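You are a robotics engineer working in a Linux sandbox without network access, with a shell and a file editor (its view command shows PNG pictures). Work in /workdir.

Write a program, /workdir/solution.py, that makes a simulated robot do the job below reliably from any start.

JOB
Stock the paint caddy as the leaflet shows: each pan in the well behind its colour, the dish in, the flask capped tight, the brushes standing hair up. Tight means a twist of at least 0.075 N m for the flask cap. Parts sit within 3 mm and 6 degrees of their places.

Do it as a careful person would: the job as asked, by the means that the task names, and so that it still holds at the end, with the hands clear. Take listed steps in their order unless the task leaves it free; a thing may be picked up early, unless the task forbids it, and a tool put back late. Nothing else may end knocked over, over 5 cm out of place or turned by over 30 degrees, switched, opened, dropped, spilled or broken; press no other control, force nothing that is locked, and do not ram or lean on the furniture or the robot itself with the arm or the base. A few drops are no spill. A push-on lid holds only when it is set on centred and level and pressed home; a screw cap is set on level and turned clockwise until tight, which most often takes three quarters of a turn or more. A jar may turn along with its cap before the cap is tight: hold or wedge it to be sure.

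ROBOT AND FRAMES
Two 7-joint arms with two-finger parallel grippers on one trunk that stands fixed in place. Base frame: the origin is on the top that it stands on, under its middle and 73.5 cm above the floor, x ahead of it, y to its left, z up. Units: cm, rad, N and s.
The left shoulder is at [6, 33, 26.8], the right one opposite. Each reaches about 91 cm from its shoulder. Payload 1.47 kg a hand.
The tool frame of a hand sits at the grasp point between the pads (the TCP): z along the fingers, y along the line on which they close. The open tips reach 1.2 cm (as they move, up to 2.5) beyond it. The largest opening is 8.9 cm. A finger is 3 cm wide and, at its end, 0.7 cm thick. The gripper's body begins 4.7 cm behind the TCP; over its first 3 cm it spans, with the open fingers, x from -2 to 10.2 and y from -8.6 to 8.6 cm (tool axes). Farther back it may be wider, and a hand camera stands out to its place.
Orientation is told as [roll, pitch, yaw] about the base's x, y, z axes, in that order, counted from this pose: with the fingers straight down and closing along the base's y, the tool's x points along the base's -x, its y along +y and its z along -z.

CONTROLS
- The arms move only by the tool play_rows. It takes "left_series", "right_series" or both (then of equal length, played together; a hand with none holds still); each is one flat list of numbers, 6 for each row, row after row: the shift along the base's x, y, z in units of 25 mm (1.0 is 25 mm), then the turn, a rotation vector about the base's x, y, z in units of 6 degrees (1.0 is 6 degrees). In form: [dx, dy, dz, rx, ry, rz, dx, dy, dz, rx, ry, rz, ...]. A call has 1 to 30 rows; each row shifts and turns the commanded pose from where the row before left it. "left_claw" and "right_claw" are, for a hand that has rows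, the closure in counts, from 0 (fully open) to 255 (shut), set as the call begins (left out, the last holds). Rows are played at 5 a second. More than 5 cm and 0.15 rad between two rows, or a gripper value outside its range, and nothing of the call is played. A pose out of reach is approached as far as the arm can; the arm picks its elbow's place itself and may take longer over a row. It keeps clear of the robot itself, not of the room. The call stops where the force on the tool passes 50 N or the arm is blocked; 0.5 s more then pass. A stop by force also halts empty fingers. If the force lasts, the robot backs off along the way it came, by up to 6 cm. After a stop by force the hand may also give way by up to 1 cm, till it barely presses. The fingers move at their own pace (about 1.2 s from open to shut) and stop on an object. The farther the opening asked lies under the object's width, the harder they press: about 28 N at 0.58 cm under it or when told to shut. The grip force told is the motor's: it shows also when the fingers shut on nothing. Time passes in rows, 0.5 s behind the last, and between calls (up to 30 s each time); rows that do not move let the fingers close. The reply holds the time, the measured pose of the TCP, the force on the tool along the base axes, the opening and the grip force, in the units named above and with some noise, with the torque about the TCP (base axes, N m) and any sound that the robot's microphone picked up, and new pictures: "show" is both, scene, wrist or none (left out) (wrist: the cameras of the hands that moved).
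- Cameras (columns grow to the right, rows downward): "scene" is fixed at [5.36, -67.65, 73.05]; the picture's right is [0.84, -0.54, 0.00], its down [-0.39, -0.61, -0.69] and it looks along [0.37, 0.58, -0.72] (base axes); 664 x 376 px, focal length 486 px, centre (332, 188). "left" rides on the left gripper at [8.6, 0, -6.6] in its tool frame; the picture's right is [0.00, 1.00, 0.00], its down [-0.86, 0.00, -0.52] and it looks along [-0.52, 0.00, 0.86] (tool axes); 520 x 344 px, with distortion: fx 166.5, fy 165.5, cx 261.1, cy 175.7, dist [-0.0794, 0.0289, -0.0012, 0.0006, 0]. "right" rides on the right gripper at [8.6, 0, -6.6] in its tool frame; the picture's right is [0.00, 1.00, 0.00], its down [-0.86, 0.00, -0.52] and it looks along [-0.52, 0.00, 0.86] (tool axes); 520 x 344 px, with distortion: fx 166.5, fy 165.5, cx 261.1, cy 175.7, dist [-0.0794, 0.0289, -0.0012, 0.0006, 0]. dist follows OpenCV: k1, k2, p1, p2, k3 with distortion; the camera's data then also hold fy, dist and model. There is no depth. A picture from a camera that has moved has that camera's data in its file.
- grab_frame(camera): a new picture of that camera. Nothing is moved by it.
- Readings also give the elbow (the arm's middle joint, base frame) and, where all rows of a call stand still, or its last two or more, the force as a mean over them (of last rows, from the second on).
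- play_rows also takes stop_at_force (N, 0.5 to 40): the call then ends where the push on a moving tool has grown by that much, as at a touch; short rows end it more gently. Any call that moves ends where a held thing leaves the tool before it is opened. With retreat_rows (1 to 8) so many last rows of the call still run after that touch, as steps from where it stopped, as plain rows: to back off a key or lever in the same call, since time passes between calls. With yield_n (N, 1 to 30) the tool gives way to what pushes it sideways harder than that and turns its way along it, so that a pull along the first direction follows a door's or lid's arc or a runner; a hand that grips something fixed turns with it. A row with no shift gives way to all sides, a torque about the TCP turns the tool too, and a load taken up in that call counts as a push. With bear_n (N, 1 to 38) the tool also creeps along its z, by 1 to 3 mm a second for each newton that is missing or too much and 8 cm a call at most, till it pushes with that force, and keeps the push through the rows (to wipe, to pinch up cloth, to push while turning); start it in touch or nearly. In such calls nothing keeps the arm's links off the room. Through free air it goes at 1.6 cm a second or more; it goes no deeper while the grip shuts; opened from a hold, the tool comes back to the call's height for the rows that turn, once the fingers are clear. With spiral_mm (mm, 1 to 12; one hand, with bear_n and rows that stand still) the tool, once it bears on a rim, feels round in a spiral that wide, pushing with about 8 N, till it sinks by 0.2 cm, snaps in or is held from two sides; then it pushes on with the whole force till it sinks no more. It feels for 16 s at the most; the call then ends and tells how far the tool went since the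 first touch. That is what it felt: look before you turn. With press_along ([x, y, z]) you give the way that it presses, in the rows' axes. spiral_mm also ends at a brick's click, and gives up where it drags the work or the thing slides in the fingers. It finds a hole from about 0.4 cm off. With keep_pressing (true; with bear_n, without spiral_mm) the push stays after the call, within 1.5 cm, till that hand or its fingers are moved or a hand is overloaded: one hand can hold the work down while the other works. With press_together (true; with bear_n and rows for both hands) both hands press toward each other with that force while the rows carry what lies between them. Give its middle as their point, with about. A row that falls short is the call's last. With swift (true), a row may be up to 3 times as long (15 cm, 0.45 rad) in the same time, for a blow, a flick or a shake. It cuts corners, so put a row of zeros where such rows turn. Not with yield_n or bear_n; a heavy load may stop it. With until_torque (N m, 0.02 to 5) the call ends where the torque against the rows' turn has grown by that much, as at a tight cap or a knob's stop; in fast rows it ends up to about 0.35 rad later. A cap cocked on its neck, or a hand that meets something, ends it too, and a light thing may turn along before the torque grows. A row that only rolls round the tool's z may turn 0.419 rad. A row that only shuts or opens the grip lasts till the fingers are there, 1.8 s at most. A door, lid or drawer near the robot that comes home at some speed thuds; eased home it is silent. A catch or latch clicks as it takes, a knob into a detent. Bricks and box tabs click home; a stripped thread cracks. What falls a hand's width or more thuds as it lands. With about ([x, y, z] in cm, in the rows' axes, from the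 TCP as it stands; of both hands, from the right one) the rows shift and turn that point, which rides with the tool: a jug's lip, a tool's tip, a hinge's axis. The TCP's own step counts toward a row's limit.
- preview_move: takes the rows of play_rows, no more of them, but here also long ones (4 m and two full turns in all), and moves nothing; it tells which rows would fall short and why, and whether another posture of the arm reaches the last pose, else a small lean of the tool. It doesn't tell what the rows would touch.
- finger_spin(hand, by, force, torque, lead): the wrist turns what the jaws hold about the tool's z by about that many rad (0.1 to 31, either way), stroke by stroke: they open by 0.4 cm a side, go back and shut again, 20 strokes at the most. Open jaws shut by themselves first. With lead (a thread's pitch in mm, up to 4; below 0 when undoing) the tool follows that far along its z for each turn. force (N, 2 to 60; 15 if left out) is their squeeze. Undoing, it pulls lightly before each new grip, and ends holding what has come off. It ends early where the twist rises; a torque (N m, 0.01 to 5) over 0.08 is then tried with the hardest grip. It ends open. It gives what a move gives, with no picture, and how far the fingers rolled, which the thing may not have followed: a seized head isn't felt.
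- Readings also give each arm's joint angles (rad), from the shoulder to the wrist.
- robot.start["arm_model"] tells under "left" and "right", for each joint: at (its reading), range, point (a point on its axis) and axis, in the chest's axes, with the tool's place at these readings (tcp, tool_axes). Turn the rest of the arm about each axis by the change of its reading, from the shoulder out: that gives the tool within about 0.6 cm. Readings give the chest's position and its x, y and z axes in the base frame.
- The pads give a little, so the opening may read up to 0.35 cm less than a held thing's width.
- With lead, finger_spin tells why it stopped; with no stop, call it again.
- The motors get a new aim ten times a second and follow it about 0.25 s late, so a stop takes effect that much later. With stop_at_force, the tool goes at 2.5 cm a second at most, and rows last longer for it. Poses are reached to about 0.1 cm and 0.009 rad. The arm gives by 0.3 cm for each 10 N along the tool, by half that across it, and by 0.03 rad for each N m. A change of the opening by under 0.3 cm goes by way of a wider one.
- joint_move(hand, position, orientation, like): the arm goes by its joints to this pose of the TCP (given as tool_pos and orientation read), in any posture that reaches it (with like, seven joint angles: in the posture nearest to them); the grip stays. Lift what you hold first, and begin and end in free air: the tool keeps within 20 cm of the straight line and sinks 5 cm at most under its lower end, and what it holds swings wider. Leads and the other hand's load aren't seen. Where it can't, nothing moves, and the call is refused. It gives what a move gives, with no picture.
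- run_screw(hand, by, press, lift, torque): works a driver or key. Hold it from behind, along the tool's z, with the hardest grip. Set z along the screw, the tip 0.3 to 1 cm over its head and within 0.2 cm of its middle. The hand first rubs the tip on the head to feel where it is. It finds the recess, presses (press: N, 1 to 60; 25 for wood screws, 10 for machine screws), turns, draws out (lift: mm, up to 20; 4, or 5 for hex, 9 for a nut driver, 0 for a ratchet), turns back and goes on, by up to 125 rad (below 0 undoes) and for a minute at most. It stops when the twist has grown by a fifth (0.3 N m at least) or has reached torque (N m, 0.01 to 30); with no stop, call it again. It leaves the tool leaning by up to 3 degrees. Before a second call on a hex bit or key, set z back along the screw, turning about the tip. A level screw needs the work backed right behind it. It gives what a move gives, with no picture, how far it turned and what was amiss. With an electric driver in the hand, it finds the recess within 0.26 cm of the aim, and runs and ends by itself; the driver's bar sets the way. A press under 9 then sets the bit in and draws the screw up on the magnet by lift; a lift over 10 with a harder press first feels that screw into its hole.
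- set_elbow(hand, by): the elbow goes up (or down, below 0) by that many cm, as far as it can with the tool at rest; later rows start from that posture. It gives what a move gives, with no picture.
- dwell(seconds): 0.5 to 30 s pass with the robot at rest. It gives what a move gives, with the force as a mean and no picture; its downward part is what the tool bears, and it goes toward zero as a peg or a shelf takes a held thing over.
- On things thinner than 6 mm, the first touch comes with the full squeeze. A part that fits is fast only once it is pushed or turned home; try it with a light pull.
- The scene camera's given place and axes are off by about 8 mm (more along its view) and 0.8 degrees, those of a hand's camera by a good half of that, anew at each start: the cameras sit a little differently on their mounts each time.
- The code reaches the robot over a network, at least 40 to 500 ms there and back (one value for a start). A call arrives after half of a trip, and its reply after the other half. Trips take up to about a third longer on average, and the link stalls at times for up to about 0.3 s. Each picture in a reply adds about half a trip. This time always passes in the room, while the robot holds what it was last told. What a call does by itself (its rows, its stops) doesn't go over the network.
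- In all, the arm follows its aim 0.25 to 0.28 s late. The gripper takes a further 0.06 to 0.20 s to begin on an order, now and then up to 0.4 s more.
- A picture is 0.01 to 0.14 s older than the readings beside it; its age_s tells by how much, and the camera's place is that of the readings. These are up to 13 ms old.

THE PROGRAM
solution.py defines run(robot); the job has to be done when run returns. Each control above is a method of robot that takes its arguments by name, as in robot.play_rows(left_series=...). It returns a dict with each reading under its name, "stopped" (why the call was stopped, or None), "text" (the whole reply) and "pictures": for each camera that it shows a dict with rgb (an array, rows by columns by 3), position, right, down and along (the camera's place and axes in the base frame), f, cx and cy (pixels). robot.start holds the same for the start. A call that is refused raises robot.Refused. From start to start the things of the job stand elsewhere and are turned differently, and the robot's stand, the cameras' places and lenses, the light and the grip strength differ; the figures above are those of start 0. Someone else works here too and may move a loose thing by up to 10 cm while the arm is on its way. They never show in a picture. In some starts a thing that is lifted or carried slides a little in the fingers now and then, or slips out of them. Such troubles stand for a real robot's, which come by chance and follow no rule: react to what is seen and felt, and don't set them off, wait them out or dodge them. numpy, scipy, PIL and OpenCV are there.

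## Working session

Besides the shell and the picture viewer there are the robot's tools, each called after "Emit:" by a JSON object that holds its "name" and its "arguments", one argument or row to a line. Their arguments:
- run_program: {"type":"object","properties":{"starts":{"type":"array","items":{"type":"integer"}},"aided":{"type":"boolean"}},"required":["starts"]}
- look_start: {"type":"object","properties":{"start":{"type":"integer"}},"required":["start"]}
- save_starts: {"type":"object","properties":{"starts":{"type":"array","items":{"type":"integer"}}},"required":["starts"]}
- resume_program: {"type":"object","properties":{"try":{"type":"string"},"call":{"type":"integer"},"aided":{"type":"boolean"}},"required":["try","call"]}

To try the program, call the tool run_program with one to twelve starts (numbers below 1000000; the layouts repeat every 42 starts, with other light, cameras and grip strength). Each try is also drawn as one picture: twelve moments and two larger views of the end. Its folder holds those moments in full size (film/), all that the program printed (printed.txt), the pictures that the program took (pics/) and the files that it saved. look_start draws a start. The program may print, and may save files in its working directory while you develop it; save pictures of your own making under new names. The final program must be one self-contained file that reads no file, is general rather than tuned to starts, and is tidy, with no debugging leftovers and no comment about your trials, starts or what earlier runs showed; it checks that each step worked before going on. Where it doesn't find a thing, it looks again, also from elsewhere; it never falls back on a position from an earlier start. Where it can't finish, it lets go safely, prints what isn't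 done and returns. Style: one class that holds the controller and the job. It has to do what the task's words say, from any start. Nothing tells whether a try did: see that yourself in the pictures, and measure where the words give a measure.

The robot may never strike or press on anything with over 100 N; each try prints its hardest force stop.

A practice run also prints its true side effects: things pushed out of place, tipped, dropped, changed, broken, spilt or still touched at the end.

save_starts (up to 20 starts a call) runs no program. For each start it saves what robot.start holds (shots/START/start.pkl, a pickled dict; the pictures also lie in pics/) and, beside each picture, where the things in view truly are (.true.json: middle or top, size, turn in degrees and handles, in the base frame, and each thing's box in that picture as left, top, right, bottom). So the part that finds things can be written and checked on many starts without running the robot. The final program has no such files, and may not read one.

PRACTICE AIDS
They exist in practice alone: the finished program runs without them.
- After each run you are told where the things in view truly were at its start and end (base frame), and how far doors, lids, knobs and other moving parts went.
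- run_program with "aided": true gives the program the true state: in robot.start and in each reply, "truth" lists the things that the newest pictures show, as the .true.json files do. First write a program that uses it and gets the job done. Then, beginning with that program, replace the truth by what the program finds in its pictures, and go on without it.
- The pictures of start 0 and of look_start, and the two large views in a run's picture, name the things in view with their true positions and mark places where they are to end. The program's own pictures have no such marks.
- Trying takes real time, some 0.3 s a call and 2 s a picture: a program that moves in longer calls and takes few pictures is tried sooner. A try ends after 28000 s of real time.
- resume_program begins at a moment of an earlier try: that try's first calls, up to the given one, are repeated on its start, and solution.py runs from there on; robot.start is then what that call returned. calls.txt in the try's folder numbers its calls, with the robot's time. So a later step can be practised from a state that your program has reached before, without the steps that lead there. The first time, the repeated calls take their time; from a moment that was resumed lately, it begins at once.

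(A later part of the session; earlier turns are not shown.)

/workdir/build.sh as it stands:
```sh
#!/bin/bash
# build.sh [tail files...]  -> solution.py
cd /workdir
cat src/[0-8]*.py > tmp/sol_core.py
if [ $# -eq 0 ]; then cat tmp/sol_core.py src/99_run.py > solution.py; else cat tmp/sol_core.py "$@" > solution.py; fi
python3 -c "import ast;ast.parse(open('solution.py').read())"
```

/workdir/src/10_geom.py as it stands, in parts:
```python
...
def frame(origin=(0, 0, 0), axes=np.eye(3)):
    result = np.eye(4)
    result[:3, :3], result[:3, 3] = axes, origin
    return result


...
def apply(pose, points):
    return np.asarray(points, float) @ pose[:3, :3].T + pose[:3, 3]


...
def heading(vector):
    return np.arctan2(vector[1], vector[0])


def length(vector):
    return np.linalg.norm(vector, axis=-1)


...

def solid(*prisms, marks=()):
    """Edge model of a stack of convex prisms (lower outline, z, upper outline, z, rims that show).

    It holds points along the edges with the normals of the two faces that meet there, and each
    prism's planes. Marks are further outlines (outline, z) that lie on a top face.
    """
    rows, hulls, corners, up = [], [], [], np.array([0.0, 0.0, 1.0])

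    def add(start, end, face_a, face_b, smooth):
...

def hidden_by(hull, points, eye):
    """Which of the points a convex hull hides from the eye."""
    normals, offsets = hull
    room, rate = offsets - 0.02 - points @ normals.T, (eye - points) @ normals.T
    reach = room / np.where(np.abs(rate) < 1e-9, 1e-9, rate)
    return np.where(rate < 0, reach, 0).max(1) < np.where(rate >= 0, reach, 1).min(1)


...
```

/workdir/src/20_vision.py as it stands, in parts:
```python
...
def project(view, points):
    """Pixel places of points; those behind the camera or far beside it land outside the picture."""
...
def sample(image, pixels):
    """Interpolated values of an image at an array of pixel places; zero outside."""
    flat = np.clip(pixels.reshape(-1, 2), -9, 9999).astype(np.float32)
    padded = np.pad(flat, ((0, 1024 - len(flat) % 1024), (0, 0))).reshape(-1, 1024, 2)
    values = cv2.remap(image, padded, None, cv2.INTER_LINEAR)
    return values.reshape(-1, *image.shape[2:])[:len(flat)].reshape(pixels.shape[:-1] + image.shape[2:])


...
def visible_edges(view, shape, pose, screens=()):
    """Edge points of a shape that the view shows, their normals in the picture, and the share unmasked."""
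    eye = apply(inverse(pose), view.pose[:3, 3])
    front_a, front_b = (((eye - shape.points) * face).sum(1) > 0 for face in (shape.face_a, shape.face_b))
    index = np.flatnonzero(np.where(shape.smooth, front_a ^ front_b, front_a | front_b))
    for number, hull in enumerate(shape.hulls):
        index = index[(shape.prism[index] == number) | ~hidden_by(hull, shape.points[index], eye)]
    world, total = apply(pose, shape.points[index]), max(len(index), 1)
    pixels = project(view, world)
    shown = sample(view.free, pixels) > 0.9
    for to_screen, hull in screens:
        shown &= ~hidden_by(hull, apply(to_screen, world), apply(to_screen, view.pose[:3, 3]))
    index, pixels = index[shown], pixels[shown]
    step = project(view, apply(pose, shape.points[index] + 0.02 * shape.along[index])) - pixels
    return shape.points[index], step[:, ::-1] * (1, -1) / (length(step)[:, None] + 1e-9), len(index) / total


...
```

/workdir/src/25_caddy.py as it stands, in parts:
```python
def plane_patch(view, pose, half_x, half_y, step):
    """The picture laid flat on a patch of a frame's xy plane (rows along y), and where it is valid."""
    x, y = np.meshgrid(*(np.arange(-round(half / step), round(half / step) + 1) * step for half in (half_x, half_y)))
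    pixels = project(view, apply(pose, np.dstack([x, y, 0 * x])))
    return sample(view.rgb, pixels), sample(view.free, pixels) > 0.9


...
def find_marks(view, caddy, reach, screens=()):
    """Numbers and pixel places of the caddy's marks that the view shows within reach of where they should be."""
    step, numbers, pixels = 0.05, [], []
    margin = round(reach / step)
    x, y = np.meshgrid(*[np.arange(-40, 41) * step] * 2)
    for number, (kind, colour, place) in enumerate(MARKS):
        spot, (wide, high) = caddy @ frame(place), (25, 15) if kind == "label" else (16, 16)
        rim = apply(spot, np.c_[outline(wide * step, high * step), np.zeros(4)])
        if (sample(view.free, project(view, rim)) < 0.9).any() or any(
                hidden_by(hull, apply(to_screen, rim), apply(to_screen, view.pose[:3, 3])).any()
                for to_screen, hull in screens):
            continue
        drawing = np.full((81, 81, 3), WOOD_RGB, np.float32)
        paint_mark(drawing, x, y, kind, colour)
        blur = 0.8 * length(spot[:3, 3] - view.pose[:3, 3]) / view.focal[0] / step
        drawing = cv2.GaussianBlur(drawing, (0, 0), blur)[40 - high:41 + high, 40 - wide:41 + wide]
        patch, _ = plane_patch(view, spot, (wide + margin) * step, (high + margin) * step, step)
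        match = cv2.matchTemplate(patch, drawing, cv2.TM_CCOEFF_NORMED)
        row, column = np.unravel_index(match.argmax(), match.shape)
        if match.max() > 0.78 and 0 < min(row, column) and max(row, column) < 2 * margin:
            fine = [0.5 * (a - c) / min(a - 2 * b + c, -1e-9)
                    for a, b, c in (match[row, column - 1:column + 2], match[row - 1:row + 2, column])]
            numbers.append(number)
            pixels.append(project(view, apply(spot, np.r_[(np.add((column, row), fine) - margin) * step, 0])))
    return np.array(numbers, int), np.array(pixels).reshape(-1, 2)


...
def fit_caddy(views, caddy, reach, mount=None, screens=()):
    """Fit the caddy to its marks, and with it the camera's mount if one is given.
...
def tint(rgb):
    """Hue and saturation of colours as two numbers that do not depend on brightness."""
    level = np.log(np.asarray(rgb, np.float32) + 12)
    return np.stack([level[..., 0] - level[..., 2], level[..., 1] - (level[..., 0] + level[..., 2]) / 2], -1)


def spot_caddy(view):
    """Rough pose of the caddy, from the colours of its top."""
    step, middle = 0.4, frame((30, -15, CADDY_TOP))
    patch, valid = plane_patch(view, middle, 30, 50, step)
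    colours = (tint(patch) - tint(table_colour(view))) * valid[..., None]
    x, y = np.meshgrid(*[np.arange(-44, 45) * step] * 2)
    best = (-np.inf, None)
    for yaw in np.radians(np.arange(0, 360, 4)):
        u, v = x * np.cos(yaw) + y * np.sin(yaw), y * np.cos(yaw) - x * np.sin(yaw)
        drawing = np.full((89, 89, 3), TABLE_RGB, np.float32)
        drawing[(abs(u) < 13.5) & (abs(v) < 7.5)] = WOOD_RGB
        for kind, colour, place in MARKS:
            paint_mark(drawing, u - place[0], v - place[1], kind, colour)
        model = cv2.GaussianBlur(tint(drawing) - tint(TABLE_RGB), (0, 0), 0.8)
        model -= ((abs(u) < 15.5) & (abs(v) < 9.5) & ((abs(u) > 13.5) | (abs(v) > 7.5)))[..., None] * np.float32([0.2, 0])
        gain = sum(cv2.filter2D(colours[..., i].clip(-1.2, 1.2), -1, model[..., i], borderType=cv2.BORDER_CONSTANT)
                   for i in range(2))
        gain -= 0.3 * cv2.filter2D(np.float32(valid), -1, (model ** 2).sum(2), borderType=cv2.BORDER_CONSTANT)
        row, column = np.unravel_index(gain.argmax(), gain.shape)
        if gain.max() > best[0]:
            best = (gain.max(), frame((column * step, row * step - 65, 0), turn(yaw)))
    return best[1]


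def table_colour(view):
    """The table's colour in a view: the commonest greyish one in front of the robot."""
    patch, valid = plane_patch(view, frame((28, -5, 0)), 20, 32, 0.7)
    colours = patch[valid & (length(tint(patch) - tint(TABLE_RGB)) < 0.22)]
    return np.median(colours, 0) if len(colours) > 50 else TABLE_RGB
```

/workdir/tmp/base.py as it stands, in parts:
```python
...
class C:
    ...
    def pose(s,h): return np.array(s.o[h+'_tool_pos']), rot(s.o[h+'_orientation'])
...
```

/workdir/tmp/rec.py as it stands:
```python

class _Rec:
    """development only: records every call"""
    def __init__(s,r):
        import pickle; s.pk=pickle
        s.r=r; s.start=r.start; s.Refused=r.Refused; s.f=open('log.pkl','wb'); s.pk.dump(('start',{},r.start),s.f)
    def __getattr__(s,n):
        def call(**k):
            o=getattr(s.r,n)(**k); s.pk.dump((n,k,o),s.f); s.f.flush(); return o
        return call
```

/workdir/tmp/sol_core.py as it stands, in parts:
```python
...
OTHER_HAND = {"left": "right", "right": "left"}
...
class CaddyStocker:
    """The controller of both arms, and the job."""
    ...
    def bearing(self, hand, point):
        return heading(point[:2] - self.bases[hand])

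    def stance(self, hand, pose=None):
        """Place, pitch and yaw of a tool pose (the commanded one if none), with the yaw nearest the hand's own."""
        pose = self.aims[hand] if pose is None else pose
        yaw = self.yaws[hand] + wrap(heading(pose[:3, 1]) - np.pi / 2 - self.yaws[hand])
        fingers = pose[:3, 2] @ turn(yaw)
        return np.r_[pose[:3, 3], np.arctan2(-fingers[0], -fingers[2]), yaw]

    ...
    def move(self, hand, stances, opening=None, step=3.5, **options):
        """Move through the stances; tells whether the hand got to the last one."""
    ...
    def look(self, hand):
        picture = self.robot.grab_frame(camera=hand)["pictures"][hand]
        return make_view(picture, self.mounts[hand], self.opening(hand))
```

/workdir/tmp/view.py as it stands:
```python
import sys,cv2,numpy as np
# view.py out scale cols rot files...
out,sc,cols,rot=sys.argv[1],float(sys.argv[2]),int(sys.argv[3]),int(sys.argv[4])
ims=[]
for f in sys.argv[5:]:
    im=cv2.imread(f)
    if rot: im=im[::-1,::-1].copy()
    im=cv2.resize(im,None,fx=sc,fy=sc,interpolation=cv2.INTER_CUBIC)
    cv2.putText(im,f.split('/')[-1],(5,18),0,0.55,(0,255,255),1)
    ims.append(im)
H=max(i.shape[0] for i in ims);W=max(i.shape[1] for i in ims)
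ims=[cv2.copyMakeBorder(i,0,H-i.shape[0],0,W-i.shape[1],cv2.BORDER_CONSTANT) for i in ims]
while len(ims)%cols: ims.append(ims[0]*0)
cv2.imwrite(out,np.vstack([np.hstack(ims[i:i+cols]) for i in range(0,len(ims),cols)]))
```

```bash
cd /workdir && python3 tmp/view.py tmp/a.png 0.72 4 0 $(for s in 2 3 4 5 6 7 8 9 10 11 12 13 14 15 16 17 18 19 20 21; do cp shots/$s/pics/000_left.png tmp/l$s.png; echo tmp/l$s.png; done); rm tmp/l[0-9]*.png
```

```text
(no output)
```

View /workdir/tmp/a.png

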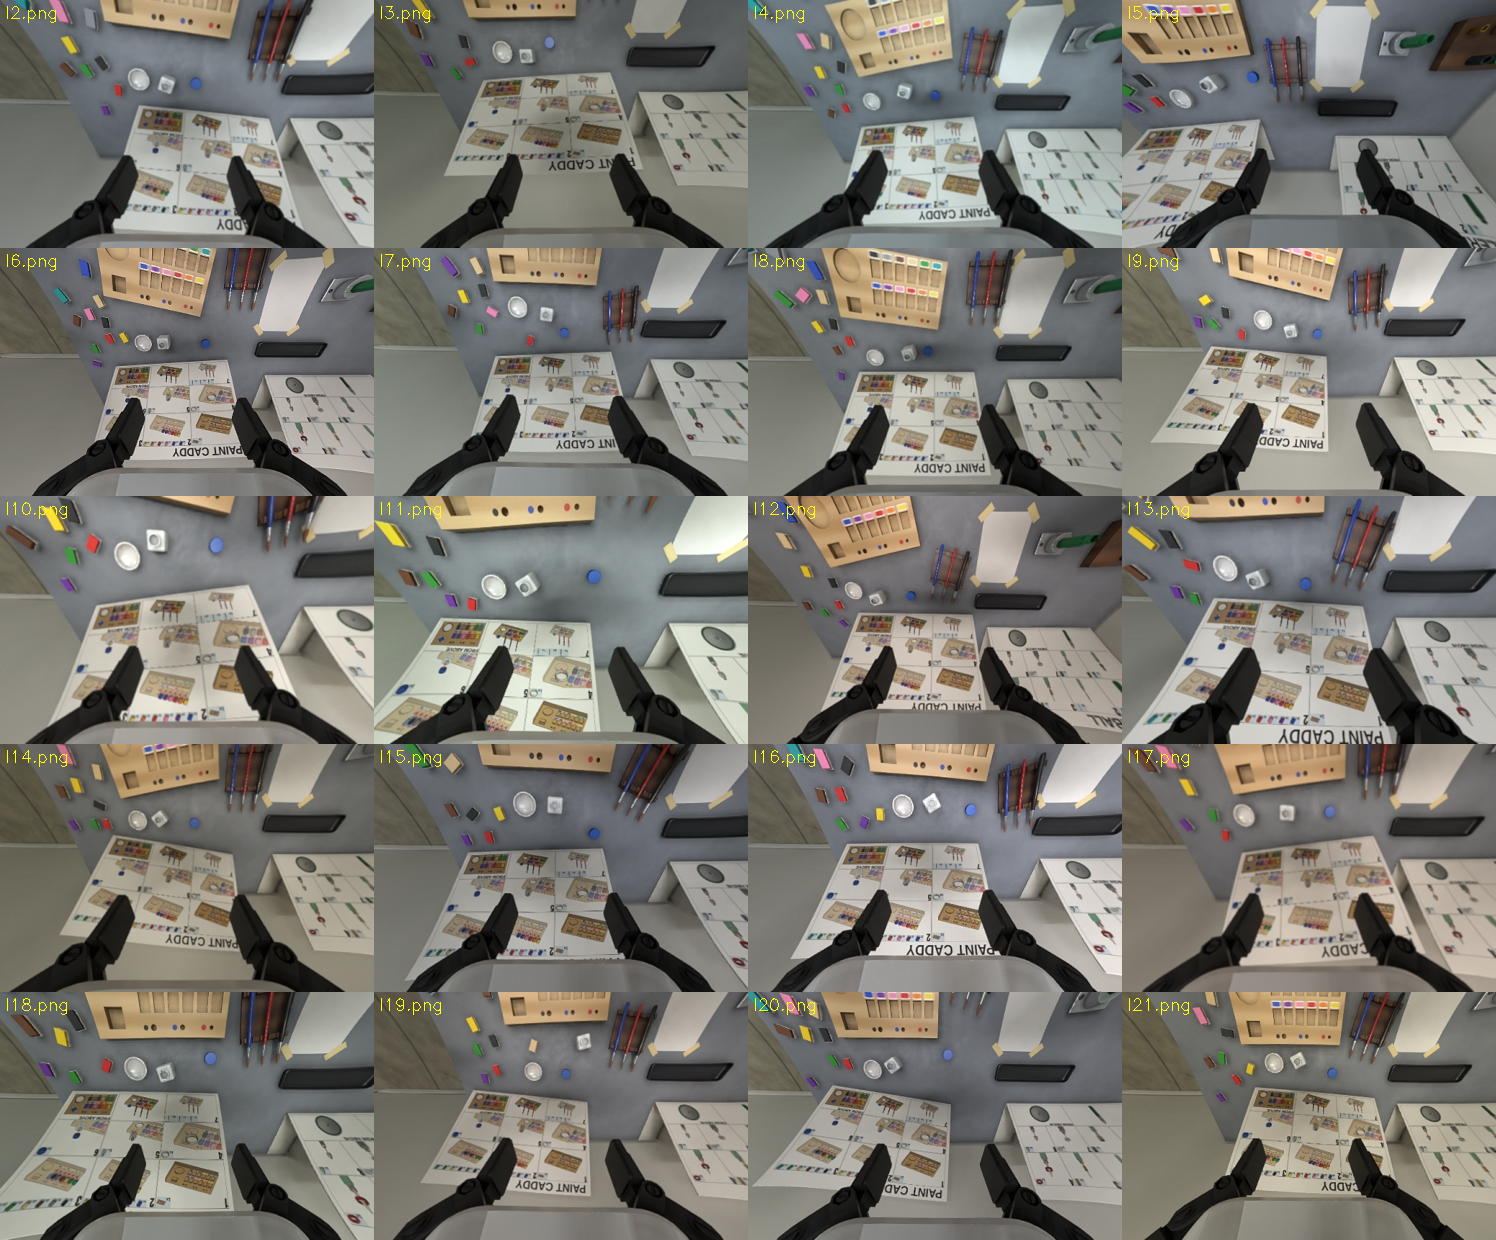

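```bash
cd /workdir && python3 - <<'E'
import re
p='src/10_geom.py'; s=open(p).read()
a=s.index('def solid('); b=s.index('def hidden_by')
s=s[:a]+'''def along_ring(ring, spacing):
    """Evenly spread points on a closed ring, and the number of the side that each lies on."""
    sides = np.roll(ring, -1, 0) - ring
    counts = np.maximum(np.round(length(sides) / spacing), 1).astype(int)
    numbers = np.repeat(np.arange(len(ring)), counts)
    shares = np.concatenate([(np.arange(count) + 0.5) / count for count in counts])
    return ring[numbers] + shares[:, None] * sides[numbers], numbers


def solid(*pieces, marks=()):
    """Edge model of a body made of convex pieces, each a list of levels (outline, z, rim).

    A "sharp" rim shows whenever one of its faces does, a "soft" one only as a silhouette, None never.
    Marks are further outlines (outline, z) on a top face. The model holds points along the edges with
    the normals of the two faces that meet there, and each piece's planes and corners.
    """
    rows, hulls, corners, up = [], [], [], np.array([0.0, 0.0, 1.0])

    def add(start, end, face_a, face_b, soft):
        count = max(1, round(length(end - start) / 0.3))
        for share in (np.arange(count) + 0.5) / count:
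            rows.append(np.r_[start + share * (end - start), (end - start) / length(end - start),
                              face_a, face_b, soft, len(hulls)])

    for levels in pieces:
        rings = np.array([np.c_[ring, np.full(len(ring), z)] for ring, z, _ in levels])
        sides = np.cross(np.roll(rings, -1, 1)[:-1] - rings[:-1], rings[1:] - rings[:-1])
        sides /= length(sides)[..., None]
        faces = [-up + 0 * sides[0], *sides, up + 0 * sides[0]]
        for level, i in np.ndindex(rings.shape[:2]):
            if level:
                add(rings[level - 1, i], rings[level, i], faces[level][i - 1], faces[level][i], rings.shape[1] > 4)
            if levels[level][2]:
                add(rings[level, i - 1], rings[level, i], faces[level][i - 1], faces[level + 1][i - 1],
                    levels[level][2] == "soft")
        hulls.append((np.vstack([*sides, up, -up]), np.r_[(sides * rings[:-1]).sum(2).ravel(), levels[-1][1], -levels[0][1]]))
        corners.append(rings.reshape(-1, 3))
    for ring, z in marks:
        for i in range(len(ring)):
            add(np.r_[ring[i - 1], z], np.r_[ring[i], z], up, up, False)
    rows = np.array(rows)
    return SimpleNamespace(points=rows[:, :3], along=rows[:, 3:6], face_a=rows[:, 6:9], face_b=rows[:, 9:12],
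                           soft=rows[:, 12] > 0, piece=rows[:, 13], hulls=hulls, corners=np.vstack(corners))


def block(ring, low, high):
    return [(ring, low, "sharp"), (ring, high, "sharp")]


def placed_hulls(shape, pose):
    """The planes of a shape's pieces in the base frame."""
    return [(normals @ pose[:3, :3].T, offsets + normals @ pose[:3, :3].T @ pose[:3, 3])
            for normals, offsets in shape.hulls]


def gap_to(hulls, points):
    """The least distance from the points to the hulls, or somewhat less; below zero inside."""
    return min([(points @ normals.T - offsets).max(1).min() for normals, offsets in hulls], default=np.inf)


'''+s[b:]
open(p,'w').write(s)
p='src/20_vision.py'; s=open(p).read()
s=s.replace('shape.smooth','shape.soft').replace('shape.prism','shape.piece')
s=s.replace('''    for to_screen, hull in screens:
        shown &= ~hidden_by(hull, apply(to_screen, world), apply(to_screen, view.pose[:3, 3]))
''','''    for hull in screens:
        shown &= ~hidden_by(hull, world, view.pose[:3, 3])
''')
open(p,'w').write(s)
p='src/25_caddy.py'; s=open(p).read()
s=s.replace('''        if (sample(view.free, project(view, rim)) < 0.9).any() or any(
                hidden_by(hull, apply(to_screen, rim), apply(to_screen, view.pose[:3, 3])).any()
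                for to_screen, hull in screens):
''','''        if ((sample(view.free, project(view, rim)) < 0.9).any()
                or any(hidden_by(hull, rim, view.pose[:3, 3]).any() for hull in screens)):
''')
s=s.replace('def spot_caddy(view):','def spot_caddy(views):').replace('''    patch, valid = plane_patch(view, middle, 30, 50, step)
    colours = (tint(patch) - tint(table_colour(view))) * valid[..., None]
''','''    colours, weights = 0, 0
    for view in views:
        patch, valid = plane_patch(view, middle, 30, 50, step)
        colours, weights = colours + (tint(patch) - tint(table_colour(view))) * valid[..., None], weights + valid
    colours, valid = np.float32(colours / np.maximum(weights, 1)[..., None]), weights > 0
''')
open(p,'w').write(s)
E
cat > tmp/t2.py <<'E'
def run(robot):
    np.set_printoptions(suppress=True,precision=3,linewidth=200)
    robot=_Rec(robot); c=CaddyStocker(robot)
    def pol(h,r,az,z,p,rel): return np.r_[c.bases[h]+r*np.array([np.cos(az),np.sin(az)]),z,p,az+rel]
    def go(h,e):
        s=c.stance(h); r0,r1=(length(x[:2]-c.bases[h]) for x in (s,e)); a0,a1=(c.bearing(h,x) for x in (s,e))
        n=int(abs(a1-a0)/.3)+1; way=[]
        for k in range(1,n+1):
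            f=k/n; w=s+(e-s)*f; w[:2]=pol(h,r0+(r1-r0)*f,a0+(a1-a0)*f,0,0,0)[:2]; way.append(w)
        ok=c.move(h,way); o=c.readings
        print(h,e,ok,'' if ok else (c.stance(h),(o['stopped'] or '')[:100]),'elbow',o[h+'_elbow'],'q',o[h+'_joint angles'],o['t'])
    for h in ('left','right'): print(h,c.stance(h),c.stance(h)[4]-c.bearing(h,c.stance(h)))
    PL=pol('left',30,0,27,0,1.6); PR=pol('right',32,-.95,30,0,2.6)
    go('left',PL)
    views=[]
    for a in ((30,-1.05,16,.45,.8),(30,-.45,16,.45,.8),(30,.15,16,.45,.8),(30,.75,16,.45,.8),(42,.8,16,.4,2.4),(40,.25,16,.4,2.6),(40,-.3,16,.4,3.2),(36,-.8,16,.4,3.6)):
        go('right',pol('right',*a)); views.append(c.look('right'))
    cad=spot_caddy(views); print('spot',cad[:2,3],np.degrees(heading(cad[:,0])))
    for h in ('right','left'):
        vs=[]
        for dr,dt,z,p,rel in ((3,-6,14,0,4.8),(-3,0,11,.45,3.4),(2,6,14,0,2.2),(6,0,12,.4,1.0)):
            az=c.bearing(h,cad[:3,3]); r=np.clip(length(cad[:2,3]-c.bases[h])+dr,27,56); az+=dt/r
            e=pol(h,r,az,z,p,rel); off=e[:2]-c.bases[OTHER_HAND[h]]; e[:2]+=off/length(off)*max(0,30-length(off))
            go(h,e); vs.append(c.look(h))
        m=np.zeros(6)
        for reach in (1.3,.6,.3):
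            cad,m,n=fit_caddy(vs,cad,reach,m); print(cad[:2,3],np.degrees(heading(cad[:,0])),m,n)
        c.mounts[h]=m
        if h=='right': go(h,PR)
    for a in ((42,-1.0,16,.45,1.0),(40,-.65,16,.4,2.0),(34,-.3,16,.45,1.0)):
        go('left',pol('left',*a)); c.look('left')
    go('left',PL)
    import pickle; pickle.dump((c.mounts,cad),open('cal.pkl','wb'))
E
./build.sh tmp/rec.py tmp/t2.py
```

```text
(no output)
```

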